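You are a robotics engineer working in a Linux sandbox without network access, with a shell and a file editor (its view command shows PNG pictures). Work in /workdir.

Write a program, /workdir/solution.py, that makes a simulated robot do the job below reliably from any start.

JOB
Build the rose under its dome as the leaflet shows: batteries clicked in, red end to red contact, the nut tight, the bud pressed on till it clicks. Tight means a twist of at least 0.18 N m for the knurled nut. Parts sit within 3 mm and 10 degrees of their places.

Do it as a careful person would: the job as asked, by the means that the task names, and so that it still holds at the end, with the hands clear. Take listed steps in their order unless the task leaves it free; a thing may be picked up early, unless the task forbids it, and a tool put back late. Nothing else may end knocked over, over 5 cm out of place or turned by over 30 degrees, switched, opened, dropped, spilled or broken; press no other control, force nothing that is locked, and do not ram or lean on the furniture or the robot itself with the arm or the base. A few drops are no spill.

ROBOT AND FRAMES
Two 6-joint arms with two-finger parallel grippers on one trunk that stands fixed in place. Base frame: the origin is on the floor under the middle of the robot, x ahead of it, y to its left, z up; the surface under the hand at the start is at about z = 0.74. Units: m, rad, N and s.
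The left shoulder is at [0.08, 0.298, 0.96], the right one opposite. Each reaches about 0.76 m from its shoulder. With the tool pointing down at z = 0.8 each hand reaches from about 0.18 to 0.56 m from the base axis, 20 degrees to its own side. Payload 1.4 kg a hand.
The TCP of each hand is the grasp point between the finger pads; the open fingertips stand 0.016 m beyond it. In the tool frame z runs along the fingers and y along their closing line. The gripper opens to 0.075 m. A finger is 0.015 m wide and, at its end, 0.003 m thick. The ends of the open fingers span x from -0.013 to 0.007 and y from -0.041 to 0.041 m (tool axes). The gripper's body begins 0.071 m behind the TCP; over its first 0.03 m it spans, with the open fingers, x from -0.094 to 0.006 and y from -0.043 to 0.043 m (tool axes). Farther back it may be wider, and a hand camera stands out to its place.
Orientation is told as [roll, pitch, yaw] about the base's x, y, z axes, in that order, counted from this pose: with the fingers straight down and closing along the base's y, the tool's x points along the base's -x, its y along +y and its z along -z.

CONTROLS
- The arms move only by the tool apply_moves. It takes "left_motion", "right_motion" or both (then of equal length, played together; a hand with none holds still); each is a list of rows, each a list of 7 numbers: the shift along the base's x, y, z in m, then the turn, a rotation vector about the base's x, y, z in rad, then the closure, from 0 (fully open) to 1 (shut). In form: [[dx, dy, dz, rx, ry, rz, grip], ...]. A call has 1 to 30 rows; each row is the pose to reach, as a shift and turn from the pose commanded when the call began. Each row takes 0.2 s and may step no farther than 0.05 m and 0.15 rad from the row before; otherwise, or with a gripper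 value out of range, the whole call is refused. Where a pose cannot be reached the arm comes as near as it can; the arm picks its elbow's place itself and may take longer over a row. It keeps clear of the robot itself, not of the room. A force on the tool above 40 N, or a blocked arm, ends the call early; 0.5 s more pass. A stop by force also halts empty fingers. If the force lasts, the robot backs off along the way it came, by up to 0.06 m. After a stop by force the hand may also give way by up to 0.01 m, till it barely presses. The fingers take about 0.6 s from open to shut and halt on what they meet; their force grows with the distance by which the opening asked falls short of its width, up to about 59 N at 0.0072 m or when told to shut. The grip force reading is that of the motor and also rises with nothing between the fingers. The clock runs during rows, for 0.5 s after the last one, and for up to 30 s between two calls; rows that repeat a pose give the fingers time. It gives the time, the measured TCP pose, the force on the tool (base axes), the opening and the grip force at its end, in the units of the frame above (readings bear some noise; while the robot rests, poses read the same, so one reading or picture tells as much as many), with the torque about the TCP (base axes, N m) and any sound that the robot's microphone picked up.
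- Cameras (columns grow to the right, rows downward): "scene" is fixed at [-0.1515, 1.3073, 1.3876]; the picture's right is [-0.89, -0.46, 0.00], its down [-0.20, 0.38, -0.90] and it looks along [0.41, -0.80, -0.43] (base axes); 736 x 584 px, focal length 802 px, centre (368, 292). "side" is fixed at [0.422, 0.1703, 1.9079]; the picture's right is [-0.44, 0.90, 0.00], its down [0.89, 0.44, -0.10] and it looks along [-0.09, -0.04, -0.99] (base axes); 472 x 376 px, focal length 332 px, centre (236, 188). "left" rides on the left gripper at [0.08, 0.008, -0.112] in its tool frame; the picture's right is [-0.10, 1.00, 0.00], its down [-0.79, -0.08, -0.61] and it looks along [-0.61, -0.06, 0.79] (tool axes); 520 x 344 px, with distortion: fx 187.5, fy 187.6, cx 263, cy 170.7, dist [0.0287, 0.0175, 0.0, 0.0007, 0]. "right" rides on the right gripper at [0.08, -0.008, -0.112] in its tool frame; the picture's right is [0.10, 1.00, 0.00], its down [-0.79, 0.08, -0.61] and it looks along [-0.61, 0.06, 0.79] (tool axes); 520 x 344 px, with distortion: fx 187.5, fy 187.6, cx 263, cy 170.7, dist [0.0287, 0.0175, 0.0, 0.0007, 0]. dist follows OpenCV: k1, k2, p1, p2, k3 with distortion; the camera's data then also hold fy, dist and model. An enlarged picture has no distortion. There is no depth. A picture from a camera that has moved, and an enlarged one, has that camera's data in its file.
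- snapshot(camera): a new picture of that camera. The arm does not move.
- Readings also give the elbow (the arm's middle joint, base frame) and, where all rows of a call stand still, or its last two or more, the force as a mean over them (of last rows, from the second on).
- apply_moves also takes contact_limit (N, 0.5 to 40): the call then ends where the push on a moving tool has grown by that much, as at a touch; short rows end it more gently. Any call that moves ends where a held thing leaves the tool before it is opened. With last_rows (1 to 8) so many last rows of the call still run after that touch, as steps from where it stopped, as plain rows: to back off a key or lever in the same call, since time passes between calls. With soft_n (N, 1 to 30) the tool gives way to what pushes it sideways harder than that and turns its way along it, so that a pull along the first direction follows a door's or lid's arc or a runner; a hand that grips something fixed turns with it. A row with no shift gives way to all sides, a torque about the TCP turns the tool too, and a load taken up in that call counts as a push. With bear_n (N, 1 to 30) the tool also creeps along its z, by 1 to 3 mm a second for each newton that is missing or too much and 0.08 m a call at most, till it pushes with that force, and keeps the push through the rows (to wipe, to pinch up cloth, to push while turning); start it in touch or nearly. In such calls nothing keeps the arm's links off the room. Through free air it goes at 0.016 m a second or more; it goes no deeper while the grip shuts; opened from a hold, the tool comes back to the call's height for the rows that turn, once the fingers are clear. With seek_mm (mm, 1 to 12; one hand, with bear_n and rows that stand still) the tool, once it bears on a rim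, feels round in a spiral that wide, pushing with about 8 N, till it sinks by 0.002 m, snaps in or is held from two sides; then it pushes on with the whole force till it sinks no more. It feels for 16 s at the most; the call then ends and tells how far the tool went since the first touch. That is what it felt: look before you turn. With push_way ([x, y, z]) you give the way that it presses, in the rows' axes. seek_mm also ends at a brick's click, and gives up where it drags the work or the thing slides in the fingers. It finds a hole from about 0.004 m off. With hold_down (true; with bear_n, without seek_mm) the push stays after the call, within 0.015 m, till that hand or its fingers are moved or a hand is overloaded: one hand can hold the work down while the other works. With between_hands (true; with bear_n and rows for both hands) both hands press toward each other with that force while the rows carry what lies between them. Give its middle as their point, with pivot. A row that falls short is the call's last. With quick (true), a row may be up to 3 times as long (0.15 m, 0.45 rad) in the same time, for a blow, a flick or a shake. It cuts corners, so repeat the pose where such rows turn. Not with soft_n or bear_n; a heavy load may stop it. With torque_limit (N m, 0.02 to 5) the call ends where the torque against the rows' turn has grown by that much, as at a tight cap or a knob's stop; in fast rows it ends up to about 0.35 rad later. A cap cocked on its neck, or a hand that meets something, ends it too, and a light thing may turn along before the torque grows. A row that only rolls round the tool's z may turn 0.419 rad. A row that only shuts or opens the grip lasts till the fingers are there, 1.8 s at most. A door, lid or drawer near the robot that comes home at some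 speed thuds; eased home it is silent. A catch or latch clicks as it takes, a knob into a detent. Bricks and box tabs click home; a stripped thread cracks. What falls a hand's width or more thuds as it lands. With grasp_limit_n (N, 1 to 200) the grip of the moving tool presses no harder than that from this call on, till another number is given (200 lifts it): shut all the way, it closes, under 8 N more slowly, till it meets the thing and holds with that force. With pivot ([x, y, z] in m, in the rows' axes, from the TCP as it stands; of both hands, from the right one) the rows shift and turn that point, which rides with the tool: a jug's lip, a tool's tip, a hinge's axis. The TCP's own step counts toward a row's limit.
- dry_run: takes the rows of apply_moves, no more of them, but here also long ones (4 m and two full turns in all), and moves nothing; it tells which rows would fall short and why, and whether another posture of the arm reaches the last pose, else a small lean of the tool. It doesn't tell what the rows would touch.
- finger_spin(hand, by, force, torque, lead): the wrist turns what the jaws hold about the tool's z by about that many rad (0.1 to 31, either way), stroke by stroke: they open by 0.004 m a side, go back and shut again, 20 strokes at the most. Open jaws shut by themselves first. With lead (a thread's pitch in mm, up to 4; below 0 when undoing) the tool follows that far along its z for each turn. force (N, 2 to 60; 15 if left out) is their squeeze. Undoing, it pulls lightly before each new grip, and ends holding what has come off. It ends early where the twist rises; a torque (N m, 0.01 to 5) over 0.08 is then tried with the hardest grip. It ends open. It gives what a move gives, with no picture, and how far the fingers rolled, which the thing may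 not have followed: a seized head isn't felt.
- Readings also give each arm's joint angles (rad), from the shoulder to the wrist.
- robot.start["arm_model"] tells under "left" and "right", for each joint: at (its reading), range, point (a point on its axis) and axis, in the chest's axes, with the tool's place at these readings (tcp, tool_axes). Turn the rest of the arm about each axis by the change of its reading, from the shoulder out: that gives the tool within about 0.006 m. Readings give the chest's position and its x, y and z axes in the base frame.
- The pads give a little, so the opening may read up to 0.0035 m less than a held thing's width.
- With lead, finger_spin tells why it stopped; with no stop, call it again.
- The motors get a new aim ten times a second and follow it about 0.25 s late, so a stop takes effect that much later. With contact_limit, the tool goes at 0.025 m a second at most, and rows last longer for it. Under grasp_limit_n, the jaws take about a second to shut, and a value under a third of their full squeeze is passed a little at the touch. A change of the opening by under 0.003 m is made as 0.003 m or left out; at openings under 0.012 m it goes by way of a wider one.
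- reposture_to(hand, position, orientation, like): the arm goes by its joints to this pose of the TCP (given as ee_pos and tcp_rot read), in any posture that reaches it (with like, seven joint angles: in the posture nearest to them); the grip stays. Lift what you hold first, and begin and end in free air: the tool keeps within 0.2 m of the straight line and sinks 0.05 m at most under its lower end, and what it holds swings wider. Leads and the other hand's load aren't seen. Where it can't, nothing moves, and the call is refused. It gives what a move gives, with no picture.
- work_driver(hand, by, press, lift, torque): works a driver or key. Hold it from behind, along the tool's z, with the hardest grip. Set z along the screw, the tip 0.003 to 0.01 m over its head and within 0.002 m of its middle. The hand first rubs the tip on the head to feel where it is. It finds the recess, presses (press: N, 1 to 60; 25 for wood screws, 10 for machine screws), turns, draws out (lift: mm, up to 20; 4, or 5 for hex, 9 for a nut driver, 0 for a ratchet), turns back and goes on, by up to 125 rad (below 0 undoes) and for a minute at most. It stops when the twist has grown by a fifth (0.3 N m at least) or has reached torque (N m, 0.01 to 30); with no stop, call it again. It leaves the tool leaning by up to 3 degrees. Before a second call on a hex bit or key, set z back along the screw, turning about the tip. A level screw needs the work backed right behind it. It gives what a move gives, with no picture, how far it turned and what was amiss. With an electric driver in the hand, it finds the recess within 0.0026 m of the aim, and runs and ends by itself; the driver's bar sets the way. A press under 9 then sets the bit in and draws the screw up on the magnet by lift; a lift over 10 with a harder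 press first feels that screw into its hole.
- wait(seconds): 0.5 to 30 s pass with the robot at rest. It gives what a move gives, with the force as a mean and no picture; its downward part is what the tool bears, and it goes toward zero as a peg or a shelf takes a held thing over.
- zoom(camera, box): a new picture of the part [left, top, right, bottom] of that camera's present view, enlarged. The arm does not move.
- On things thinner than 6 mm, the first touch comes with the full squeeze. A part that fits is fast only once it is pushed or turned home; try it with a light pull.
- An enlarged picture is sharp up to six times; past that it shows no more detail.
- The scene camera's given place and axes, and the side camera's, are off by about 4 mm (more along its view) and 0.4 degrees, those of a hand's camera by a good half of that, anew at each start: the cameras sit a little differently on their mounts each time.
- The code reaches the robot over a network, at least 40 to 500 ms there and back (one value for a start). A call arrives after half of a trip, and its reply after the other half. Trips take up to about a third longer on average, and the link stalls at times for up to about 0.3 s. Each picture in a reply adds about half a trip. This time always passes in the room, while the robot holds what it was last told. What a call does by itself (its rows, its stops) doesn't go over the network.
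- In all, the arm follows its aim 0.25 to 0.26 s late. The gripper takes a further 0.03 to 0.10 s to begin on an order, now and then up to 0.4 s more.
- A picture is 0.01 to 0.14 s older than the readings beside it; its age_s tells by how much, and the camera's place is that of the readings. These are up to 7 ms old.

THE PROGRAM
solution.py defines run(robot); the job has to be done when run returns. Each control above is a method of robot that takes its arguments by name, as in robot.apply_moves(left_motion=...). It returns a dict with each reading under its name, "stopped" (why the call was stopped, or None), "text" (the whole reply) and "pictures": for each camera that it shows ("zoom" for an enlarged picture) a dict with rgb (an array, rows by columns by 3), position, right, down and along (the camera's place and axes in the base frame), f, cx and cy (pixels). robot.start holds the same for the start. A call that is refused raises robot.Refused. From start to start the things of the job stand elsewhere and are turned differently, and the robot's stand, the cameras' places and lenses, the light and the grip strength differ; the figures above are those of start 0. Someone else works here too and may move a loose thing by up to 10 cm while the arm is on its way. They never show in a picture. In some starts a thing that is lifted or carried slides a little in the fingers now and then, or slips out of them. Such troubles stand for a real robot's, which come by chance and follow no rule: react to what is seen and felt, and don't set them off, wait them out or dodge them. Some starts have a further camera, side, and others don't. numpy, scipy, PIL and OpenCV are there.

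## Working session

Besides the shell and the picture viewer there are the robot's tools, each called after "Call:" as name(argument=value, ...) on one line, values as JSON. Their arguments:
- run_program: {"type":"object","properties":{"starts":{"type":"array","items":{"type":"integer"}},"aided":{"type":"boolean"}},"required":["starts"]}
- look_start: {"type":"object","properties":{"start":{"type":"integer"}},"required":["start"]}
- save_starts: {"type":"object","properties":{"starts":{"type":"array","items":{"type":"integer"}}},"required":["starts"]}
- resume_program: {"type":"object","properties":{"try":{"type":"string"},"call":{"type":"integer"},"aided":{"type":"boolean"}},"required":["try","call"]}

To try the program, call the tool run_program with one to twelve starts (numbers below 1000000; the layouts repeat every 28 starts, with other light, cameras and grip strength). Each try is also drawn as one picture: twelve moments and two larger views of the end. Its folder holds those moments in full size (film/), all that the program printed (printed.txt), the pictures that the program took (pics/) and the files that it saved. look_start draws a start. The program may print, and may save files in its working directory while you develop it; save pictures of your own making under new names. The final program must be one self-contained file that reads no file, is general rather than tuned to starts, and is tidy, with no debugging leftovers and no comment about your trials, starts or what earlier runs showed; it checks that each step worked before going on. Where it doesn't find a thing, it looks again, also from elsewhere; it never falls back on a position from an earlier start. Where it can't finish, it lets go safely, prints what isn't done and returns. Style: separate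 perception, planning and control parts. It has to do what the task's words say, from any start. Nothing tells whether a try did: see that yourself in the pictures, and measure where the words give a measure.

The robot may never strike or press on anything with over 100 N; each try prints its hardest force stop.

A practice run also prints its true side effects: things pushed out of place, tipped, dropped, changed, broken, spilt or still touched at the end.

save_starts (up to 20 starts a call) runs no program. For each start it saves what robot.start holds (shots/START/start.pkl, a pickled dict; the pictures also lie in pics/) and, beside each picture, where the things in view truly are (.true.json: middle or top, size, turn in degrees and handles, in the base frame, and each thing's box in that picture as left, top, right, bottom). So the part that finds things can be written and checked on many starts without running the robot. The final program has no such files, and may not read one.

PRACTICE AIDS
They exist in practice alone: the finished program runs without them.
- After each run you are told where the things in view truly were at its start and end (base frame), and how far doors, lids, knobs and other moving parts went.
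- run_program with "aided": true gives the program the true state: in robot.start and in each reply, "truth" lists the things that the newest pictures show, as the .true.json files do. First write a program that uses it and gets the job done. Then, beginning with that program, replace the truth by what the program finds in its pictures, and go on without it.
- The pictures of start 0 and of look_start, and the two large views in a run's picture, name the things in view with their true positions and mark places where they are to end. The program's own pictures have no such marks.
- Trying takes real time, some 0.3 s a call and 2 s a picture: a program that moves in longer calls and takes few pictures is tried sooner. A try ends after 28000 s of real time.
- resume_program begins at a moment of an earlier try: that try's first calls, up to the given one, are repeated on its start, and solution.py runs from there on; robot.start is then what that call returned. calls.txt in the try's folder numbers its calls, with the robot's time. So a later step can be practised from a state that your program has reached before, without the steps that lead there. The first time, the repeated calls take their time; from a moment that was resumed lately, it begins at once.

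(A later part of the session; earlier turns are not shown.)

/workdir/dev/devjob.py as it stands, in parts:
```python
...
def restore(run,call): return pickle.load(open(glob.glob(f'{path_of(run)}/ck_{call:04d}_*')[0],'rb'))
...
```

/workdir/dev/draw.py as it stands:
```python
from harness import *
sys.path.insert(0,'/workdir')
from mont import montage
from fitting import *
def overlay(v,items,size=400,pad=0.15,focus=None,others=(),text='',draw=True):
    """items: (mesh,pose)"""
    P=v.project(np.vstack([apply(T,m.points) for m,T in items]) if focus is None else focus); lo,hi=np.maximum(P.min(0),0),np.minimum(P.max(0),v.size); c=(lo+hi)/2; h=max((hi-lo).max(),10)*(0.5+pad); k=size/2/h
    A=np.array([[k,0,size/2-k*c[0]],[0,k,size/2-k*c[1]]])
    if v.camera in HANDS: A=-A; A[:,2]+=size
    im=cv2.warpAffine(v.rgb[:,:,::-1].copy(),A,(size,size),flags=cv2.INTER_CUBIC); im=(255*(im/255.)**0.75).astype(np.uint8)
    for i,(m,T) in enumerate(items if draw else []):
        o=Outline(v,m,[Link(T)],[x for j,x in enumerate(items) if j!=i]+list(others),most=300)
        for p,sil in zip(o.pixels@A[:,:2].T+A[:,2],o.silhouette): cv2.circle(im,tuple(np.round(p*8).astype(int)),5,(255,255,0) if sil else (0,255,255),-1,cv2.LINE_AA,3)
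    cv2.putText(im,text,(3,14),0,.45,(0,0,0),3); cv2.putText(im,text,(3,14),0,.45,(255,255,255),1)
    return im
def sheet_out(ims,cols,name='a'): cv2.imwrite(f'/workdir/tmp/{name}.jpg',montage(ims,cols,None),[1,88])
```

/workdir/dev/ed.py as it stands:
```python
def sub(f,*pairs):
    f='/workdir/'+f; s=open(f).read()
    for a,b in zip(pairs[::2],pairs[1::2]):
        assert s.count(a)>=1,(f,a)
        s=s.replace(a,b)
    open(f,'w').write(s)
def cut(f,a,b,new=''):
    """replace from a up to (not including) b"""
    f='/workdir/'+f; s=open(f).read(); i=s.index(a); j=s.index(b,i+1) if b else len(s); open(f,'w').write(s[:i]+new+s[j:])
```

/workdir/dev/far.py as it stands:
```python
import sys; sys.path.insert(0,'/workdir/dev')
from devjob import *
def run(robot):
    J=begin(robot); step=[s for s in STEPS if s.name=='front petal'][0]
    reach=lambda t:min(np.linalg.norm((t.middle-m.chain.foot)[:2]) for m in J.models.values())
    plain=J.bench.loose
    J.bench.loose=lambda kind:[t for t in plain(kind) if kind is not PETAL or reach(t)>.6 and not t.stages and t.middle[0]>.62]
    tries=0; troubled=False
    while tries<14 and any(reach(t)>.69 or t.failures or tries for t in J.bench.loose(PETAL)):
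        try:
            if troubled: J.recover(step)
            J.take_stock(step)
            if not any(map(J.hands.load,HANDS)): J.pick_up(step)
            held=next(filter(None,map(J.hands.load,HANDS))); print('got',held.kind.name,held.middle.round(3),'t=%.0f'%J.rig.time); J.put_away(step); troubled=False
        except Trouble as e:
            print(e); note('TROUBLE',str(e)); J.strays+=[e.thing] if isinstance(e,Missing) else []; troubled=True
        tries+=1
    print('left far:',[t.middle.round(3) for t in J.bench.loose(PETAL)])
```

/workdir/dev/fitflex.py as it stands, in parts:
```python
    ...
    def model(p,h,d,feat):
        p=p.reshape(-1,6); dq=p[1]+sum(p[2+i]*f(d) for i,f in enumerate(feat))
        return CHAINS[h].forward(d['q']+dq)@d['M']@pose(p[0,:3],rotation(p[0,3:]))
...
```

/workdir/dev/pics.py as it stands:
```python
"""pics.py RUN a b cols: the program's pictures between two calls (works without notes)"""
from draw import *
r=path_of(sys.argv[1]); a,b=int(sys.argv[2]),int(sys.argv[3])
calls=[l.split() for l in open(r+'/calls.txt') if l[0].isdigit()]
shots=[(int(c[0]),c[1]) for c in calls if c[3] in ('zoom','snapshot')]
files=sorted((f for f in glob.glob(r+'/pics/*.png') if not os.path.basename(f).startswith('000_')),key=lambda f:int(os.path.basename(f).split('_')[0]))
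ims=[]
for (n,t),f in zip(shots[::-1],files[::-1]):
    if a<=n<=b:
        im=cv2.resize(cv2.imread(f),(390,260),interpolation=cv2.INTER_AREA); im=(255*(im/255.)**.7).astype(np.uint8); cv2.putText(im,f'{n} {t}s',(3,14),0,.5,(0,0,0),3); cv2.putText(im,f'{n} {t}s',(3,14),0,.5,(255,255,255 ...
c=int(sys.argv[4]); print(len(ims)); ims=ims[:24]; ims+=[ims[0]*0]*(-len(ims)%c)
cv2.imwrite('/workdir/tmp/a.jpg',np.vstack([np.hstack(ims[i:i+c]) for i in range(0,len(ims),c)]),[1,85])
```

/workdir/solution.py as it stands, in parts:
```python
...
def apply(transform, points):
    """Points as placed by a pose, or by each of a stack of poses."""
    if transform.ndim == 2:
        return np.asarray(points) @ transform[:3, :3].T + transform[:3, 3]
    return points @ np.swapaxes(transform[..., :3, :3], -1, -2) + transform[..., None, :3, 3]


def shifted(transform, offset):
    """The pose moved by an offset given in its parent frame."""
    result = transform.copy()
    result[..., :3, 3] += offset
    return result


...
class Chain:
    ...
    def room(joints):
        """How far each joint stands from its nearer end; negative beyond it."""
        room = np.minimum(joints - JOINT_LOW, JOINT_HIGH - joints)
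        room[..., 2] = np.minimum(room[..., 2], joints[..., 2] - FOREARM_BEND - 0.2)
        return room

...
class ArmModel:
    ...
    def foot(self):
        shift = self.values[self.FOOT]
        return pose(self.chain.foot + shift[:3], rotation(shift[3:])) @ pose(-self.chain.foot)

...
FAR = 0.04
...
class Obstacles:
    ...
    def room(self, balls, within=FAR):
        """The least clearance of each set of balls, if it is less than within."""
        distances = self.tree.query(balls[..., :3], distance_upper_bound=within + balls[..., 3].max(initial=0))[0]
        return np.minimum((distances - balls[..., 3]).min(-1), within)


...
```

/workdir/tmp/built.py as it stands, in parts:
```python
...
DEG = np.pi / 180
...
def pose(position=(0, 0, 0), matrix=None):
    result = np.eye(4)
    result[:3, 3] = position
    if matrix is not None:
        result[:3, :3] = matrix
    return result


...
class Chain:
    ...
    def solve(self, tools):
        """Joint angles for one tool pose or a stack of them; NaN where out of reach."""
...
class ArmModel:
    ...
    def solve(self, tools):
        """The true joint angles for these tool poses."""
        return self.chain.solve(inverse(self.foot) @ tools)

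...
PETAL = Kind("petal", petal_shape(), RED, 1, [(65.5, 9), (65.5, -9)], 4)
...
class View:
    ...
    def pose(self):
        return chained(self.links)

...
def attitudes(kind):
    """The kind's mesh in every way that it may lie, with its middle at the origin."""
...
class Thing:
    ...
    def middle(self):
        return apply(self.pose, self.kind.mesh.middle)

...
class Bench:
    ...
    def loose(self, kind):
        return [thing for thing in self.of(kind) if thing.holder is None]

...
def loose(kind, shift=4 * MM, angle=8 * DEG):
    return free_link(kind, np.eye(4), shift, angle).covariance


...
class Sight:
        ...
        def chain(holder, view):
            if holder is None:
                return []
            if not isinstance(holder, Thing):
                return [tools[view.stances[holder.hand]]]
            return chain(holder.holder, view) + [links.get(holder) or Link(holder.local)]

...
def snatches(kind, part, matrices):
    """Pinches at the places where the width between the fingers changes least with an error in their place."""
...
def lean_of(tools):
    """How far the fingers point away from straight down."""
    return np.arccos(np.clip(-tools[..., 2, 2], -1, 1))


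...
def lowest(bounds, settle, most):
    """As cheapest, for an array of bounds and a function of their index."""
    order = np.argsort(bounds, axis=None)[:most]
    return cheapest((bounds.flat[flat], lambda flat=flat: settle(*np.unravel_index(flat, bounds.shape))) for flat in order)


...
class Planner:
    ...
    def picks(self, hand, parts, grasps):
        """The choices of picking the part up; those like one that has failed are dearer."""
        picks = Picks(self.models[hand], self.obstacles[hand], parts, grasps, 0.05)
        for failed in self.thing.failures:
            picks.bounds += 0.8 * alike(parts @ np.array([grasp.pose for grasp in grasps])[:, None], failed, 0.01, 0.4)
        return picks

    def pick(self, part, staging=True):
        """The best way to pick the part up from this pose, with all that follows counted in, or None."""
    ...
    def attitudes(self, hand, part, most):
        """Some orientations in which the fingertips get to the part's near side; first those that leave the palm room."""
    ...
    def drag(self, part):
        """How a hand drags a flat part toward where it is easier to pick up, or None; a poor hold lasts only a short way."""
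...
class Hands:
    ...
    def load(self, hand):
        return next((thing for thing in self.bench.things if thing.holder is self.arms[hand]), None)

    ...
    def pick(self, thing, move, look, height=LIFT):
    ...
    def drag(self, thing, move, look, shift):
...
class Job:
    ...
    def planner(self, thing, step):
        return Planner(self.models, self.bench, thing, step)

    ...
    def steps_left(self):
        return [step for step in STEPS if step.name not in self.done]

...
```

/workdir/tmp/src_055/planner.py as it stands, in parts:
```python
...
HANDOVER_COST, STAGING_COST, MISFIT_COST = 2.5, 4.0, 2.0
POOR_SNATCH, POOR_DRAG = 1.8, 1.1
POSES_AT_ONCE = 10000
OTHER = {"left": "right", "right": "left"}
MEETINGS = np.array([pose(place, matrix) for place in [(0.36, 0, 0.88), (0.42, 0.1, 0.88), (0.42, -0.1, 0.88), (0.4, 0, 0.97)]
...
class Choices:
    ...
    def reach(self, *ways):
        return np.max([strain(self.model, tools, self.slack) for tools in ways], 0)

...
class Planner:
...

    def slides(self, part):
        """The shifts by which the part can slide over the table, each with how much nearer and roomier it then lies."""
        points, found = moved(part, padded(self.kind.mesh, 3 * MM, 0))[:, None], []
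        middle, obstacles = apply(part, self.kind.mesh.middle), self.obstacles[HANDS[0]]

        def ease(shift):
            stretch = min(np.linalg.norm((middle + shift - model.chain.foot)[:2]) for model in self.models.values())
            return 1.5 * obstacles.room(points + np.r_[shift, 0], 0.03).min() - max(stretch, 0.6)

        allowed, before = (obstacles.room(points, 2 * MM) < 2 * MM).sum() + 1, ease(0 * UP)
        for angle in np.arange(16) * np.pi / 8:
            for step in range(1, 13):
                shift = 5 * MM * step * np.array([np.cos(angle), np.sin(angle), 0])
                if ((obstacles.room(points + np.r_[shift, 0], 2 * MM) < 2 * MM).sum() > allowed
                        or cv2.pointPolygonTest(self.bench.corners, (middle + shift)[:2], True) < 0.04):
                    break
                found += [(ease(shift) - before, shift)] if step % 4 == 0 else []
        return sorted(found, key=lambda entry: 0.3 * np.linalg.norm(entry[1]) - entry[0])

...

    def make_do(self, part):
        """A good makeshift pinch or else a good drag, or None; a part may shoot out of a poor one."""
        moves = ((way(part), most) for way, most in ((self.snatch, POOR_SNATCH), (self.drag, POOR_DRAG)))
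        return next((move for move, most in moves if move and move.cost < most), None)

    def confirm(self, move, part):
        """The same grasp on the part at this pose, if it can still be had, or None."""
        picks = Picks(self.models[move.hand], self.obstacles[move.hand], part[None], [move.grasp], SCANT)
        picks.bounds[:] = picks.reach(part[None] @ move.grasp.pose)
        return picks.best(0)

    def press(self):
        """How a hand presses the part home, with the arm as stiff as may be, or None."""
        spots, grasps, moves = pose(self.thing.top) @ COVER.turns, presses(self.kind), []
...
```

```bash
cd /workdir; cat src/skills.py; cat dev/devjob.py; cat dev/full.py
```

```text
import itertools
from contextlib import suppress
import numpy as np
from geometry import *
from kinematics import *
from shapes import *
from control import *
from collision import *
from grasps import *
from planner import *
from sight import *
from leaflet import *

# ----------------------------------------------------------------------------
# Picking up, handing over and setting down.
# ----------------------------------------------------------------------------
GRIP_FORCES = {LARGE_RING: 20, SMALL_RING: 20, PETAL: 40}
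WEIGHTS = {DOME: 1.8}
DRAG_FORCE = 3
EMPTY = 0.4 * MM
LOOKOUTS = np.array(list(itertools.product((0.22, 0.36, 0.5), (-0.1, 0.08, 0.26, 0.44, 0.6), (0.98, 1.1))))


class Missing(Trouble):
    """A thing has to be looked for again."""

    def __init__(self, thing, why="is not where it was"):
        super().__init__(f"the {thing.kind.name} {why}")
        self.thing = thing


class Hands:
    """What the two hands do with one part at a time."""

    def __init__(self, rig, sight, bench):
        self.rig, self.sight, self.bench, self.arms = rig, sight, bench, rig.arms
        self.grasp = None

    def load(self, hand):
        return next((thing for thing in self.bench.things if thing.holder is self.arms[hand]), None)

    def body(self, hand, joints=None, first=0):
        arm, load = self.arms[hand], self.load(hand)
        return arm_balls(arm.model, arm.joints if joints is None else joints, arm.width,
                         load and load_balls(load.kind, load.local), fine=False, first=first)

    def router(self, hand, opening=0.0):
        arm, load = self.arms[hand], self.load(hand)
        obstacles = Obstacles.of([thing.shape for thing in self.bench.things if thing is not load],
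                                 self.body(OTHER[hand])[:, :3])
        return Router(arm.model, obstacles, max(arm.width, opening), load and load_balls(load.kind, load.local))

    def travel(self, hand, joints, opening=None):
        """Moves a hand to a posture, clear of everything; tells whether there was a way."""
        arm, load = self.arms[hand], self.load(hand)
        if abs(joints - arm.joints).max() < 0.06 and opening is None:
            return True
        router = self.router(hand, opening or 0.0)
        if router.width > arm.width + 4 * MM and router.room(arm.joints) < 4 * MM:
            for higher in router.raised(arm.joints, 0.05):
                self.travel(hand, higher)
        path = router.route(arm.joints, joints)
        if path:
            self.rig.follow({hand: path}, 0.6 if load and load.kind is DOME else 1.0, opening)
            self.rig.regain(hand)
        return bool(path)

    def rise(self, hand, height=None):
        """Lifts a hand straight up: so far, or else until it is higher than anything on the bench."""
        arm = self.arms[hand]
        height = height or TABLE_HEIGHT + 0.22 - arm.pose[2, 3]
        router = self.router(hand)
        router.ends = [(arm.joints, router.room(arm.joints))]
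        for higher in router.raised(arm.joints, height) if height > 0.01 else ():
            if router.clear(arm.joints, higher):
                self.rig.follow({hand: [higher]}, 0.7)

    def park(self, hand):
        """Takes a hand out of the way; the other one goes first if it has to."""
        if not (self.travel(hand, PARKED) or self.travel(OTHER[hand], PARKED) and self.travel(hand, PARKED)):
            raise Trouble(f"no clear way for the {hand} arm")

    def reach(self, hand, tool, opening=None):
        """Brings a hand to a pose; the other one makes way if it is empty."""
        joints, other = self.arms[hand].model.solve(tool), OTHER[hand]
        if self.arms[hand].model.slack(joints) < -0.01:
            raise Trouble(f"the {hand} arm cannot reach there")
        crowded = not self.load(other) and Obstacles([self.body(other)[:, :3]]).room(self.body(hand, joints), 0.09) < 0.08
        if crowded or not self.travel(hand, joints, opening):
            if not self.load(other):
                self.park(other)
            if not self.travel(hand, joints, opening):
                raise Trouble(f"no clear way for the {hand} arm")

    def post(self, hand, marks, eyes, better_than=0.0):
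        """Takes a hand's camera to where it adds most to the views of these marks from these places, if there is such a place."""
        arm = self.arms[hand]
        spots = LOOKOUTS * (1, arm.chain.side, 1)
        tools = np.array([pose(spot, frame(way, np.cross(UP, way))) @ turn(UP, roll)
                          for spot, way in zip(spots, marks.mean(0) - spots) for roll in (-0.9, 0, 0.9)])
        postures = arm.model.solve(tools[strain(arm.model, tools, 0.12) < 1.3])
        router, other = self.router(hand), Obstacles([self.body(OTHER[hand])[:, :3]])
        merits = np.array([self.sight.worth_from(hand, joints, marks, eyes) - 0.12 * abs(joints - arm.joints) @ Router.WEIGHTS
                           for joints in postures])
        return any(other.room(self.body(hand, joints), 0.07) > 0.06 and router.room(joints) > Router.MARGIN - MM
                   and self.travel(hand, joints) for joints in postures[np.argsort(-merits)[:sum(merits > better_than)]])

    def watch(self, main, marks, wanted=0.45):
        """Posts the other hand's camera where it sees these marks from a second side, if no camera does."""
        best = self.sight.witnesses(main, marks)[0][1]
        if best < wanted:
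            self.post(OTHER[main], marks, [self.sight.eye(main)], best)

    def held(self, thing):
        """The grasp by which a part is now held."""
        width = np.clip(self.grasp.width, thing.holder.width, thing.holder.width + 3.5 * MM)
        return Grasp(thing.kind, inverse(thing.local), width, places=self.grasp.places, passes=self.grasp.passes)

    def take(self, hand, thing, grasp):
        """Shuts the fingers on a part; tells whether they found it."""
        arm = self.arms[hand]
        with suppress(Trouble):
            self.rig.shut(hand, GRIP_FORCES.get(thing.kind, 200) / (2 if thing.kind is PETAL and grasp.width > 0.02 else 1))
        note("shut", arm.width, self.rig.reply[hand + "_grip_force"])  # dev
        return arm.width > EMPTY and abs(arm.width - grasp.width) < (5 if grasp.places else 15) * MM

    def check_hold(self, thing):
        """Finds how the part sits in the fingers; tells whether it was seen there."""
        arm, points = thing.holder, box(thing.middle, thing.kind.mesh.radius + 5 * MM)
        if arm.width < EMPTY:
            thing.put_on(None, thing.pose)
            arm.weight = 0.0
            raise Missing(thing)
        for others in (1, 3):
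            views = self.sight.pictures(arm.hand, marks_on(thing), points, others)
            look = self.sight.locate(views, thing, {thing: loose(thing.kind, 2 * MM)}, swung(thing))
            note("hold", look, thing)  # dev
            if look.agreement(thing) > POSSIBLE:
                return bool(look.adopt())
            self.watch(arm.hand, marks_on(thing), 1.0)
        return False

    def close_in(self, hand, goal):
        """Brings the open fingers round a part; if they end up aside, they go back and come again."""
        arm, start, aim = self.arms[hand], self.arms[hand].pose, goal
        for tolerance in (2.2 * MM, 2.6 * MM, 3.2 * MM):
            self.rig.glide(hand, backed(aim, 0.02), aim)
            miss = apply(goal, FINGERTIP * UP) - apply(arm.pose, FINGERTIP * UP)
            note("at grasp", -miss, "elbow %.2f" % arm.joints[2])  # dev
            if np.linalg.norm(miss) < tolerance:
                return
            self.rig.glide(hand, backed(aim, 0.02))
            if np.linalg.norm(miss) > 7 * MM:
                break
            aim = shifted(aim, 0.5 * miss)
        self.rig.glide(hand, start)
        arm.command_known = False
        raise Trouble(f"something is in the way of the {hand} hand")

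    def spot(self, hand, thing):
        """Finds a part that lies before this hand; gives the look."""
        views = self.sight.pictures(hand, marks_on(thing), box(thing.middle, thing.kind.mesh.radius + 8 * MM))
        doubts = {thing: loose(thing.kind, 2 * MM, 5 * DEG)}
        look = self.sight.locate(views, thing, doubts)
        note("before pick", look, thing)  # dev
        if thing.kind is STEM and thing.pose[2, 2] < 0.7:
            reverse = look.links[thing].pose @ at(z=112, pitch=180)
            look = max(look, self.sight.examine(views, doubts, guesses={thing: reverse}), key=lambda look: look.agreement(thing))
            note("either way", look, thing)  # dev
        if look.agreement(thing) < POSSIBLE:
            raise Missing(thing)
        return look.ground(thing).adopt()

    def approach(self, thing, move):
        self.reach(move.hand, backed(move.tool, STANDOFF), move.opening)
        return self.spot(move.hand, thing)

    def pick(self, thing, move, look, height=LIFT):
        hand, arm = move.hand, self.arms[move.hand]
        if abs(arm.width - move.opening) > 2 * MM:
            self.rig.open_to(hand, move.opening)
        goal = look.correction(arm) @ move.tool
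        self.close_in(hand, goal)
        miss = difference(arm.pose, goal)[:3] @ goal[:3, :3] * (1, 0, 1)
        if not self.take(hand, thing, move.grasp):
            self.let_go(hand, thing, move.opening)
            raise Trouble(f"the fingers missed the {thing.kind.name}")
        self.grasp, arm.weight, thing.failures = move.grasp, WEIGHTS.get(thing.kind, 0.0), ()
        spin = inverse(move.part) @ thing.pose if thing.kind.symmetry else np.eye(4)
        thing.put_on(arm, arm.pose @ pose(-miss) @ inverse(move.grasp.settled) @ spin)
        self.rig.glide(hand, *self.lifts(arm, height))
        self.check_hold(thing)

    def drag(self, thing, move, look, shift):
        arm = self.arms[move.hand]
        goal = look.correction(arm) @ move.tool
        self.rig.glide(arm.hand, shifted(backed(goal, 0.01), 6 * MM * UP), goal)
        note("on it", difference(arm.pose, goal))  # dev
        self.rig.wipe(arm.hand, shifted(goal, shift), DRAG_FORCE)
        note("dragged", difference(arm.pose, shifted(goal, shift)))  # dev
        self.rig.glide(arm.hand, shifted(arm.pose, 0.012 * UP), shifted(backed(arm.pose, 0.03), 0.02 * UP))
        for share in (0.85, 0.4, 0):
            thing.pose = shifted(move.part, share * shift)
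            with suppress(Missing):
                self.spot(arm.hand, thing)
                thing.failures = thing.failures if alike(thing.pose, move.part, 8 * MM, 0.3) else ()
                return
        raise Missing(thing)

    def lifts(self, arm, height):
        """The poses by which a part is lifted clear; it is drawn in if the arm is at full stretch."""
        first = arm.eased(shifted(arm.pose, (height - LIFT / 2) * UP))
        inward = unit((arm.chain.foot - first[:3, 3]) * (1, 1, 0))
        tops = np.array([shifted(first, LIFT / 2 * (UP + inward * share)) for share in (0, 0.5, 1, 2)])
        return [first, *tops[arm.model.slack(arm.model.solve(tops)) > 0.02][:1]]

    def let_go(self, hand, thing, opening):
        """Opens the fingers and draws them back until they are clear of the part."""
        arm = self.arms[hand]
        self.rig.unload(hand)
        self.rig.open_to(hand, opening)
        part, back = Obstacles([surface(*thing.shape)]), backed(arm.pose, 0.02)
        for distance in (0.03, 0.045, 0.06, 0.08):
            if arm.model.slack(arm.model.solve(backed(arm.pose, distance))) > 0:
                back = backed(arm.pose, distance)
                if part.room(moved(back, hand_balls(0.0, False))) > 8 * MM:
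                    break
        self.rig.glide(hand, back, speed=0.4)

    def hand_over(self, thing, move):
        giver, taker = thing.holder, self.arms[move.hand]
        self.reach(giver.hand, move.part @ inverse(thing.local))
        self.reach(taker.hand, backed(thing.pose @ move.grasp.pose, STANDOFF), move.opening)
        points = box(thing.middle, thing.kind.mesh.radius + 8 * MM)
        look = self.sight.locate(self.sight.pictures(taker.hand, marks_on(thing), points, 2), thing,
                                 {thing: loose(thing.kind, 1.5 * MM, 4 * DEG)})
        note("before handover", look, thing)  # dev
        if look.agreement(thing) < POSSIBLE:
            raise Trouble(f"the {thing.kind.name} is not seen in the fingers")
        look.adopt()
        self.close_in(taker.hand, look.correction(taker) @ inverse(look.correction(giver)) @ thing.pose @ move.grasp.pose)
        if not self.take(taker.hand, thing, move.grasp):
            self.let_go(taker.hand, thing, move.opening)
            raise Trouble(f"the {taker.hand} hand missed the {thing.kind.name}")
        opening, self.grasp = self.grasp.width + 12 * MM, move.grasp
        thing.put_on(taker, taker.pose @ inverse(move.grasp.settled))
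        self.let_go(giver.hand, thing, opening)
        self.check_hold(thing)

    def set_down(self, thing, move):
        arm = thing.holder
        goal = move.part @ inverse(thing.local)
        self.reach(arm.hand, shifted(goal, LIFT * UP))
        self.rig.glide(arm.hand, shifted(goal, -1.5 * MM * UP))
        thing.put_on(None, move.part)
        thing.stages += (move.part,)
        self.let_go(arm.hand, thing, move.opening)
"""dev: notes with overlays, checkpoints"""
from draw import *
import job
from job import *
STATE={'rig':None,'n':0,'dir':'.'}
os.makedirs('looks',exist_ok=True) if os.getcwd().startswith('/workdir/runs') else None
def fmt(x):
    if isinstance(x,np.ndarray) and x.shape==(6,): return dfmt(x)
    if isinstance(x,np.ndarray): return str((x*1e3).round(1))
    if isinstance(x,(float,np.floating)): return '%.1f'%(x*1e3) if abs(x)<.3 else '%.1f'%x
    return str(x)
def dfmt(d): return '[%.1f %.1f %.1f %.0fdeg]'%(*d[:3]*1e3,np.linalg.norm(d[3:])/DEG)
def show(look,title):
    ims=[]
    for v in {s[0]:0 for s in look.fit.sightings}:
        out=[o for o in look.fit.outlines if o.view is v]; k=480/v.size[0]
        im=cv2.resize(v.rgb[:,:,::-1],None,fx=k,fy=k,interpolation=cv2.INTER_AREA); im=(255*(im/255.)**0.7).astype(np.uint8)
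        for o in out:
            for p,m in zip(v.pixels(apply(o.placement(),o.points))[::2],o.matched[::2]): cv2.circle(im,tuple(np.round(((p+.5)*k-.5)*8).astype(int)),5,(255,255,0) if m>.5 else (255,0,255),-1,cv2.LINE_AA,3)
        im=np.ascontiguousarray(im[::-1,::-1] if v.camera in HANDS else im[30:-30]); cv2.putText(im,title,(3,14),0,.45,(0,0,0),3); cv2.putText(im,title,(3,14),0,.45,(255,255,255),1); ims.append(im)
    for i,im in enumerate(ims): cv2.imwrite(f"{STATE['dir']}/looks/{STATE['rig'].robot.n:04d}_{STATE['n']:03d}_{i}.jpg",im)
    STATE['n']+=1
def note(*words):
    rig=STATE['rig']; out=[]; look=None
    if rig is None: return
    for w in words:
        if isinstance(w,Look): look=w
        elif isinstance(w,Thing) and look: L=look.links[w]; out.append(f'{w.kind.name} {look.agreement(w):.2f} d{dfmt(difference(L.pose@pose(w.kind.mesh.middle),L.expected@pose(w.kind.mesh.middle)))}')
        else: out.append(fmt(w))
    if look: out.append('/'.join(v.camera[:2] for v in {s[0]:0 for s in look.fit.sightings}))
    if look: show(look,f'{rig.robot.n} '+' '.join(o.split(' d[')[0] for o in out))
    line=f"[{rig.robot.n}] "+' '.join(out)
    with open(STATE['dir']+'/notes.txt','a') as f: f.write(' '.join(line.split())+'\n')
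def save(obj,rig,name):
    robot=rig.robot; rig.robot=None; pickle.dump(obj,open(f"{STATE['dir']}/ck_{robot.n:04d}_{name}.pkl",'wb')); rig.robot=robot
def checkpoint(J,step):
    note('=====',step.name,'t=%.0f'%getattr(J.rig.robot,'t',0)); save(J,J.rig,step.name.replace(' ',''))
import bench as B
Rig.clicked=False; Rig.time=0.
B.print=lambda *a:note(*[str(x) for x in a]) if STATE['rig'] else None
for m in list(sys.modules.values()):
    if '/workdir/src' in str(getattr(m,'__file__','')): m.note=note; m.checkpoint=checkpoint
def restore(run,call): return pickle.load(open(glob.glob(f'{path_of(run)}/ck_{call:04d}_*')[0],'rb'))
def begin(robot):
    J=Job(Recorder(robot)); STATE['rig']=J.rig; save(J,J.rig,'start'); return J
def resume(robot,run,call):
    J=restore(run,call); J.rig.robot=Recorder(robot,call); STATE['rig']=J.rig; return J
def offline():
    os.makedirs('/workdir/tmp/off/looks',exist_ok=True); STATE['dir']='/workdir/tmp/off'; open('/workdir/tmp/off/notes.txt','w')
    for f in glob.glob('/workdir/tmp/off/looks/*')+glob.glob('/workdir/tmp/off/ck*'): os.remove(f)
def again(run,call):
    """offline: the state at a checkpoint, with the recorded replies to come"""
    J=restore(run,call); J.rig.robot=Replay(run,call); STATE['rig']=J.rig; offline(); return J
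def lenient():
    """replay that passes over reposture calls which were not recorded, and skips recorded ones"""
    def regain(s,hand):
        r=s.robot
        if r.i+1<len(r.log) and r.log[r.i+1][1]=='reposture_to': s.call('reposture_to'); s.read([hand])
        s.arms[hand].command_known=True
    Rig.regain=regain
def ck(run,name): return int(sorted(glob.glob(path_of(run)+f'/ck_*{name}*'))[0].split('ck_')[1][:4])
def inject(J,kinds,seed=0,late=False):
    """lets the part of each of these kinds fall once, somewhere on its way to the seat"""
    rng=np.random.default_rng(seed); kinds=list(kinds); plain=Rig.follow
    def follow(s,paths,speed=1.0,opening=None):
        hand=next(iter(paths)); load=J.hands.load(hand); arm=s.arms[hand]
        if load and load.kind in kinds and speed==1.0 and len(paths)==1:
            rows=arm.commands(arm.paced(paths[hand],speed))
            if len(rows)>=8:
                kinds.remove(load.kind); k=min(int(len(rows)*rng.uniform(.7 if late else .05,.95)),len(rows)-3); w=arm.width
                if k>24: s.play({hand:rows[:k-10]}); rows=rows[k-10:]; k=10
                rows=arm.within_limits(rows[:k+3]); R=[[*map(float,difference(r,arm.command)),1.0 if i<len(rows)-3 else float(max(0,1-(w+.02)/FULL_OPENING))] for i,r in enumerate(rows)]
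                s.call('apply_moves',**{hand+'_motion':R}); arm.command=rows[-1]; s.read([hand]); s.shut(hand)
                note('DROP',load.kind.name,load.middle,s.reply.get('heard')); print('drop',load.kind.name,load.middle.round(3))
                raise Trouble('dropped')
        plain(s,paths,speed,opening)
    Rig.follow=follow
def persist(J):
    """goes on after a step has been given up"""
    while J.steps_left():
        J.run()
        if J.steps_left():
            step=J.next_step()
            if step.kind in (STEM,CALYX,LEAF): break
            J.done.add(step.name)
def tip_bud(J,seed):
    """the first press on the bud pushes it aside instead"""
    import fitter
    plain=fitter.snap; left=[1]
    def snap(rig,hand,goal,most):
        if left and J.next_step().kind is BUD:
            if most<=MOST_GIVE: return
            left.pop(); a=seed*2.4; arm=rig.arms[hand]; rig.open_to(hand,.019)
            rig.glide(hand,shifted(arm.pose,[.009*np.cos(a),.009*np.sin(a),0]),speed=.1); note('TIPPED'); print('tipped the bud'); return
        plain(rig,hand,goal,most)
    fitter.snap=snap
def start_number(): return int(os.getcwd().split('start')[-1])
import sys; sys.path.insert(0,'/workdir/dev')
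from devjob import *
def run(robot):
    J=begin(robot)
    if 280<=start_number()<560: tip_bud(J,start_number())
    J.run()
```

```bash
cd /workdir; ls -d runs/*_start{7,35,63,91,119,203} 2>/dev/null; ls runs/051_start203 2>/dev/null | head -40; python3 - <<'E'
import json,glob
for s in (7,35):
    for f in glob.glob(f'shots/{s}/**/*scene*.true.json',recursive=True):
        d=json.load(open(f)); L=d if isinstance(d,list) else d.get('things',d)
        for t in (L if isinstance(L,list) else L.values()):
            if 'petal' in json.dumps(t) or 'base' in json.dumps(t): print(s,json.dumps(t)[:200])
E
grep -n "" runs/055_start567/calls.txt | sed -n 560,660p | cut -d: -f2 | paste -sd' ' | cut -c1-3000
```

```text
runs/012_start7
runs/032_start35
runs/033_start35
runs/034_start63
runs/041_start91
runs/042_start119
runs/043_start119
runs/051_start203
calls.txt
film
film.png
pics
printed.txt
solution.py
7 {"name": "dome base", "centre": [0.526, 0.089, 0.767], "size": [0.152, 0.152, 0.054], "yaw": 67.0, "tilt": 0, "foot_top_z": [0.74, 0.794], "box": [312, 268, 394, 320]}
7 {"name": "outer petal", "centre": [0.753, 0.432, 0.744], "size": [0.031, 0.045, 0.053], "yaw": 118.0, "tilt": 66, "foot_top_z": [0.718, 0.771], "box": [94, 323, 125, 344]}
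7 {"name": "outer petal", "centre": [0.57, 0.38, 0.77], "size": [0.031, 0.045, 0.053], "yaw": 0.0, "tilt": 2, "foot_top_z": [0.743, 0.797], "box": [192, 323, 217, 354]}
7 {"name": "outer petal", "centre": [0.668, 0.333, 0.744], "size": [0.031, 0.045, 0.053], "yaw": 153.0, "tilt": 66, "foot_top_z": [0.718, 0.771], "box": [181, 317, 209, 335]}
7 {"name": "outer petal", "centre": [0.625, 0.301, 0.744], "size": [0.031, 0.045, 0.053], "yaw": -102.0, "tilt": 66, "foot_top_z": [0.718, 0.771], "box": [213, 315, 243, 331]}
7 {"name": "large petal ring", "centre": [0.442, 0.445, 0.76], "size": [0.053, 0.053, 0.04], "yaw": 18.0, "tilt": 0, "foot_top_z": [0.74, 0.78], "box": [206, 374, 246, 414]}
7 {"name": "small petal ring", "centre": [0.376, 0.166, 0.757], "size": [0.037, 0.037, 0.035], "yaw": 146.0, "tilt": 0, "foot_top_z": [0.74, 0.775], "box": [381, 320, 404, 347]}
560 757.9 s zoom 561 761.7 s apply_moves 562 764.9 s apply_moves 563 765.0 s zoom 564 765.1 s zoom 565 765.2 s zoom 566 767.3 s apply_moves 567 769.0 s apply_moves 568 770.0 s apply_moves 569 771.5 s apply_moves 570 771.6 s zoom 571 771.7 s zoom 572 774.4 s apply_moves 573 775.8 s apply_moves 574 775.8 s zoom 575 775.9 s zoom 576 776.0 s zoom 577 777.7 s apply_moves 578 777.8 s zoom 579 777.9 s zoom 580 778.0 s zoom 581 779.6 s apply_moves 582 781.6 s apply_moves 583 783.0 s apply_moves 584 783.9 s apply_moves 585 785.2 s apply_moves 586 785.3 s zoom 587 785.4 s zoom 588 785.5 s zoom 589 787.2 s apply_moves 590 788.5 s apply_moves 591 789.9 s apply_moves 592 791.9 s apply_moves 593 793.3 s apply_moves 594 794.2 s apply_moves 595 795.8 s apply_moves 596 795.9 s zoom 597 796.0 s zoom 598 796.1 s zoom 599 796.6 s snapshot 600 803.2 s apply_moves 601 803.3 s zoom 602 803.4 s zoom 603 805.5 s apply_moves 604 807.4 s apply_moves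 605 809.2 s apply_moves 606 809.3 s zoom 607 809.4 s zoom 608 813.9 s apply_moves 609 819.4 s apply_moves 610 825.0 s apply_moves 611 825.0 s zoom 612 825.1 s zoom 613 825.2 s zoom 614 827.2 s apply_moves 615 829.1 s apply_moves 616 830.1 s apply_moves 617 831.6 s apply_moves 618 831.7 s zoom 619 831.8 s zoom 620 835.6 s apply_moves 621 837.6 s apply_moves 622 839.0 s apply_moves 623 839.1 s zoom 624 839.2 s zoom 625 839.3 s zoom 626 841.2 s apply_moves 627 842.6 s apply_moves 628 844.5 s apply_moves 629 845.9 s apply_moves 630 846.7 s apply_moves 631 848.1 s apply_moves 632 848.1 s zoom 633 848.2 s zoom 634 848.3 s zoom 635 850.1 s apply_moves 636 852.1 s apply_moves 637 853.6 s apply_moves 638 854.9 s apply_moves 639 856.5 s apply_moves 640 856.6 s zoom 641 856.7 s zoom 642 856.8 s zoom 643 857.2 s snapshot 644 863.8 s apply_moves 645 863.8 s zoom 646 863.9 s zoom 647 864.8 s apply_moves 648 866.8 s apply_moves 649 868.2 s apply_moves 650 869.2 s apply_moves 651 870.8 s apply_moves 652 871.5 s reposture_to 653 872.3 s reposture_to 654 872.4 s snapshot 655 880.9 s apply_moves 656 881.0 s zoom 657 881.1 s zoom 658 881.6 s snapshot 659 884.1 s apply_moves 660 888.2 s apply_moves
```

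```bash
cd /workdir; for r in 041_start91 042_start119 043_start119 051_start203 034_start63; do echo "== $r"; cat runs/$r/printed.txt | head; grep -E "PLAN|TROUBLE|shut|=====|dragged" runs/$r/notes.txt 2>/dev/null | sed -n '/===== calyx/,/===== large/p' | cut -c1-140; done; ls runs/043_start119 | head -30; cd dev; python3 pics.py 055_start567 644 657 4 >/dev/null 2>&1; ls -la ../tmp/a.jpg
```

```text
== 041_start91
== 042_start119
front battery: it does not click
bud: it is not in its seat
bud: the bud cannot be picked up
bud: the bud cannot be picked up
bud: the bud cannot be picked up
bud: the bud cannot be picked up
bud: the bud cannot be picked up
bud: the bud cannot be picked up
bud: the bud cannot be picked up
bud: the bud cannot be picked up
== 043_start119
front battery: the base is not where it was
right petal: the petal is not where it was
The rose stands under its dome.
[442] ===== calyx t=552
[443] PLAN front petal left 4.3 23.8 w 4.0 None
[448] shut 2.8 33.6
[458] shut 2.6 55.2
[478] ===== front petal t=599
[479] PLAN right petal left 10.6 44.6 w 44.0 None
[484] shut 44.0 16.2
[492] PLAN right petal left 2.6 22.0 w 4.0 None
[495] TROUBLE the petal is not where it was
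[513] PLAN right petal right 3.1 8.2 w 4.0 None
[518] shut 2.8 33.4
[528] shut 3.2 33.5
[545] ===== right petal t=710
[546] PLAN back petal left 5.5 36.8 w 44.0 None
[552] shut 43.8 16.7
[563] shut 3.6 55.0
[589] ===== back petal t=770
[590] PLAN left petal left 0.9 42.2 w 2.2 makeshift None
[596] shut 1.8 33.9
[607] shut 3.2 33.4
[627] ===== left petal t=831
[628] PLAN large ring left 0.2 24.2 w 53.0 None
[633] shut 51.6 15.9
[648] ===== large ring t=859
== 051_start203
left petal: stopped in row 3 (left hand): the held thing left the tool; the commanded pose is now the measured one
left petal: the petal is not where it was
The rose stands under its dome.
== 034_start63
front battery: it does not click
front petal: the fingers missed the petal
front petal: the fingers missed the petal
The rose stands under its dome.
[478] ===== calyx t=663
[479] PLAN front petal left 4.3 23.0 w 4.0 None
[484] shut 0.0 7.5
[486] TROUBLE the fingers missed the petal
[505] PLAN front petal left 3.8 22.1 w 4.0 None
[514] shut 0.0 100.0
[516] TROUBLE the fingers missed the petal
[517] PLAN front petal left 4.7 23.1 w 4.0 None
[525] shut 2.9 55.1
[535] shut 2.6 33.2
[564] ===== front petal t=800
[565] PLAN right petal left 10.6 44.5 w 44.0 None
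[570] shut 44.1 16.7
[578] PLAN right petal right 3.5 13.7 w 4.0 None
[584] shut 3.2 33.9
[594] shut 2.9 33.9
[619] ===== right petal t=881
[620] PLAN left petal left 0.7 46.7 w 4.2 makeshift None
[625] shut 2.9 33.8
[636] shut 4.6 33.4
[654] ===== left petal t=935
[655] PLAN back petal left 1.0 44.0 w 2.2 makeshift None
[660] shut 1.7 34.2
[672] shut 4.1 33.7
[697] ===== back petal t=1004
[698] PLAN large ring left 0.1 24.0 w 53.0 None
[705] shut 51.9 16.6
[727] ===== large ring t=1045
calls.txt
ck_0102_start.pkl
ck_0156_frontbattery.pkl
ck_0193_backbattery.pkl
ck_0217_cover.pkl
ck_0330_nut.pkl
ck_0355_stem.pkl
ck_0376_frontleaf.pkl
ck_0401_leftleaf.pkl
ck_0422_rightleaf.pkl
ck_0442_calyx.pkl
ck_0478_frontpetal.pkl
ck_0545_rightpetal.pkl
ck_0589_backpetal.pkl
ck_0627_leftpetal.pkl
ck_0648_largering.pkl
ck_0672_smallring.pkl
ck_0721_bud.pkl
ck_0755_dome.pkl
film
film.png
looks
notes.txt
pics
printed.txt
replies.pkl
solution.py
-rw-r--r-- 1 agent agent 76154 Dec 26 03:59 ../tmp/a.jpg
```

View /workdir/tmp/a.jpg

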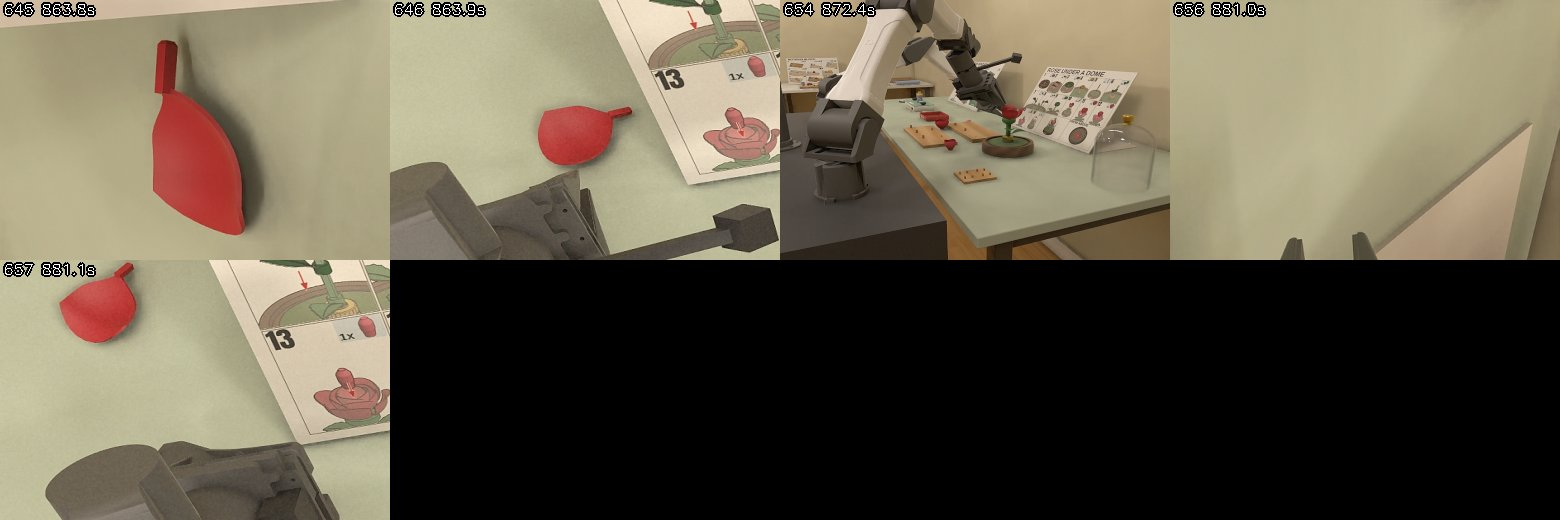

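```bash
cd /workdir; cat > tmp/farp.py <<'E'
import sys,time; sys.path.insert(0,'/workdir/dev')
from devjob import *
for run,call in (('043_start119',589),('034_start63',654)):
    try: J=restore(run,call)
    except Exception as e: print(run,e); continue
    step=[s for s in J.steps_left() if s.kind is PETAL][0]
    for t in J.bench.loose(PETAL):
        P=J.planner(t,step); print(run,t.middle.round(3), [round(float(np.linalg.norm((t.middle-m.chain.foot)[:2])),3) for m in J.models.values()], J.models['left'].sure_elbow)
        t0=time.time(); print('pick',P.pick(t.pose))
        for hand in ('left',):
            G=snatches(P.kind,t.pose,P.attitudes(hand,t.pose,700)); picks=P.picks(hand,t.pose[None],G)
            W=np.array([g.width for g in G]); print(len(G),np.histogram(W*1e3,[0,3,6,10,20,35,70])[0])
            for lo,hi in ((0,3),(3,6),(6,10),(10,20),(20,35),(35,70)):
                m=lowest(np.where((W*1e3>=lo)&(W*1e3<hi),picks.least,np.inf),picks.best,400)
                if m: print(lo,hi,'cost %.2f own %.2f w %.1f lean %.0f elbow %.2f'%(m.cost,m.grasp.cost,m.grasp.width*1e3,lean_of(m.tool)/DEG,J.models[hand].solve(m.tool)[2]))
        d=P.drag(t.pose); print('drag',d and (round(d.cost,2),d.shift.round(3),lean_of(d.tool)/DEG,J.models[d.hand].solve(d.tool)[2]), time.time()-t0)
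E
export OMP_NUM_THREADS=1; timeout 300 python3 tmp/farp.py
```

```text
043_start119 [0.755 0.435 0.744] [0.708, 1.011] 0.6533409597155846
pick None
1026 [511 390 120   5   0   0]
0 3 cost 1.00 own 0.61 w 2.2 lean 43 elbow 0.96
3 6 cost 1.78 own 1.30 w 3.5 lean 38 elbow 0.76
6 10 cost 3.11 own 2.18 w 6.3 lean 47 elbow 0.78
drag (np.float64(0.32), array([-0.055,  0.023,  0.   ]), np.float64(53.43969825984106), np.float64(0.9903508911813187)) 5.586919069290161
034_start63 [0.746 0.432 0.743] [0.698, 1.003] 0.6345365031433976
pick None
964 [447 403 104   9   0   1]
0 3 cost 1.09 own 0.39 w 2.0 lean 52 elbow 1.25
3 6 cost 1.94 own 1.26 w 3.1 lean 36 elbow 0.64
6 10 cost 3.49 own 2.16 w 6.3 lean 60 elbow 1.26
drag (np.float64(0.48), array([-0.055,  0.023,  0.   ]), np.float64(55.1226232312625), np.float64(0.9464868566180654)) 6.43773078918457
```

```bash
cd /workdir; cat dev/ed.py | head -30; python3 - <<'E'
import json,glob,numpy as np
for s in range(28):
    fs=glob.glob(f'shots/{s}/**/*.true.json',recursive=True); seen={}
    for f in fs:
        d=json.load(open(f)); L=d if isinstance(d,list) else d.get('things',d)
        for t in (L if isinstance(L,list) else L.values()):
            if isinstance(t,dict) and t.get('name') in('outer petal',) or isinstance(t,dict) and 'leaf' in t.get('name','') and 'let' not in t.get('name',''):
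                c=t['centre']; r=min(np.hypot(c[0]-.08,c[1]-y) for y in(.298,-.298))
                if r>.6: seen[tuple(c)]=(t['name'][-5:],round(r,2),t['tilt'])
    if seen: print(s,sorted(seen.values(),key=lambda x:-x[1]))
E
grep -n "foot" src/kinematics.py
```

```text
def sub(f,*pairs):
    f='/workdir/'+f; s=open(f).read()
    for a,b in zip(pairs[::2],pairs[1::2]):
        assert s.count(a)>=1,(f,a)
        s=s.replace(a,b)
    open(f,'w').write(s)
def cut(f,a,b,new=''):
    """replace from a up to (not including) b"""
    f='/workdir/'+f; s=open(f).read(); i=s.index(a); j=s.index(b,i+1) if b else len(s); open(f,'w').write(s[:i]+new+s[j:])
1 [('petal', np.float64(0.62), 66)]
3 [('petal', np.float64(0.69), 66)]
4 [('petal', np.float64(0.68), 66)]
5 [('petal', np.float64(0.65), 66)]
6 [('petal', np.float64(0.72), 66), ('petal', np.float64(0.7), 66), ('petal', np.float64(0.65), 66)]
7 [('petal', np.float64(0.69), 66)]
9 [('petal', np.float64(0.66), 66)]
10 [('petal', np.float64(0.66), 66)]
11 [('petal', np.float64(0.71), 66)]
12 [('petal', np.float64(0.66), 66)]
13 [('petal', np.float64(0.69), 66)]
14 [('petal', np.float64(0.66), 66)]
18 [('petal', np.float64(0.61), 66)]
19 [('petal', np.float64(0.69), 66), ('petal', np.float64(0.64), 66)]
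21 [('petal', np.float64(0.61), 66)]
23 [('petal', np.float64(0.63), 66)]
25 [('petal', np.float64(0.65), 66)]
27 [('petal', np.float64(0.69), 66)]
25:        self.foot = np.array([0.06, 0.3 * side, SHOULDER_HEIGHT])
26:        self.points = self.foot + np.array([[0, 0, 0], [0.02, 0, 0], [0.02, 0, 0.264], [0.265, 0, 0.324],
29:        self.tool = pose(self.foot + [0.221, 0, 0.0837], TOOL_DOWN)
57:        """Where the wrist lies from the arm's foot."""
58:        return tools[..., :3, 3] + tools[..., :3, :3] @ WRIST_IN_TOOL - self.foot
```

```bash
cd /workdir; python3 - <<'E'
import sys; sys.path.insert(0,'dev')
from ed import *
sub('src/planner.py',
"POOR_SNATCH, POOR_DRAG = 1.8, 1.1\n","POOR_SNATCH, POOR_DRAG = 1.8, 1.1\nTHIN, FAR = 0.02, 0.65\n",
'''    def slides(self, part):
''','''    def stretch(self, part):
        """How far the part lies from the nearer arm's foot."""
        return min(np.linalg.norm((apply(part, self.kind.mesh.middle) - model.chain.foot)[:2]) for model in self.models.values())

    def slides(self, part):
''',
'''            stretch = min(np.linalg.norm((middle + shift - model.chain.foot)[:2]) for model in self.models.values())
            return 1.5 * obstacles.room(points + np.r_[shift, 0], 0.03).min() - max(stretch, 0.6)
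''','''            return 1.5 * obstacles.room(points + np.r_[shift, 0], 0.03).min() - max(self.stretch(shifted(part, shift)), 0.6)
''')
cut('src/planner.py','    def make_do(self, part):','    def confirm(','''    def make_do(self, part):
        """A good makeshift pinch or a good drag, or None.

        A part may shoot out of a poor pinch or a thin one, so one that lies far off is drawn nearer first.
        """
        snatch = self.snatch(part)
        snatch = snatch if snatch and snatch.cost < POOR_SNATCH else None
        if snatch and (snatch.grasp.width > THIN or self.stretch(part) < FAR):
            return snatch
        drag = self.drag(part)
        return drag if drag and drag.cost < POOR_DRAG else snatch

''')
sub('dev/far.py','reach(t)>.69','reach(t)>.65')
E
grep -n "THIN\|FAR\b" src/*.py | head; cp dev/far.py solution.py
```

```text
src/bench.py:15:FLAT_THINGS = [(BASE, [BROWN, DARK, BRASS], 22, ROUND), (COVER, [OLIVE], 4, ROUND), (TRAY, [RED], 12, ANY),
src/bench.py:19:UPRIGHT = [kind for kind, *_ in FLAT_THINGS] + [DOME]
src/bench.py:137:        for kind, colours, height, yaws in FLAT_THINGS:
src/collision.py:12:FAR = 0.04
src/collision.py:67:    def room(self, balls, within=FAR):
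src/planner.py:20:THIN, FAR = 0.02, 0.65
src/planner.py:387:        if snatch and (snatch.grasp.width > THIN or self.stretch(part) < FAR):
```

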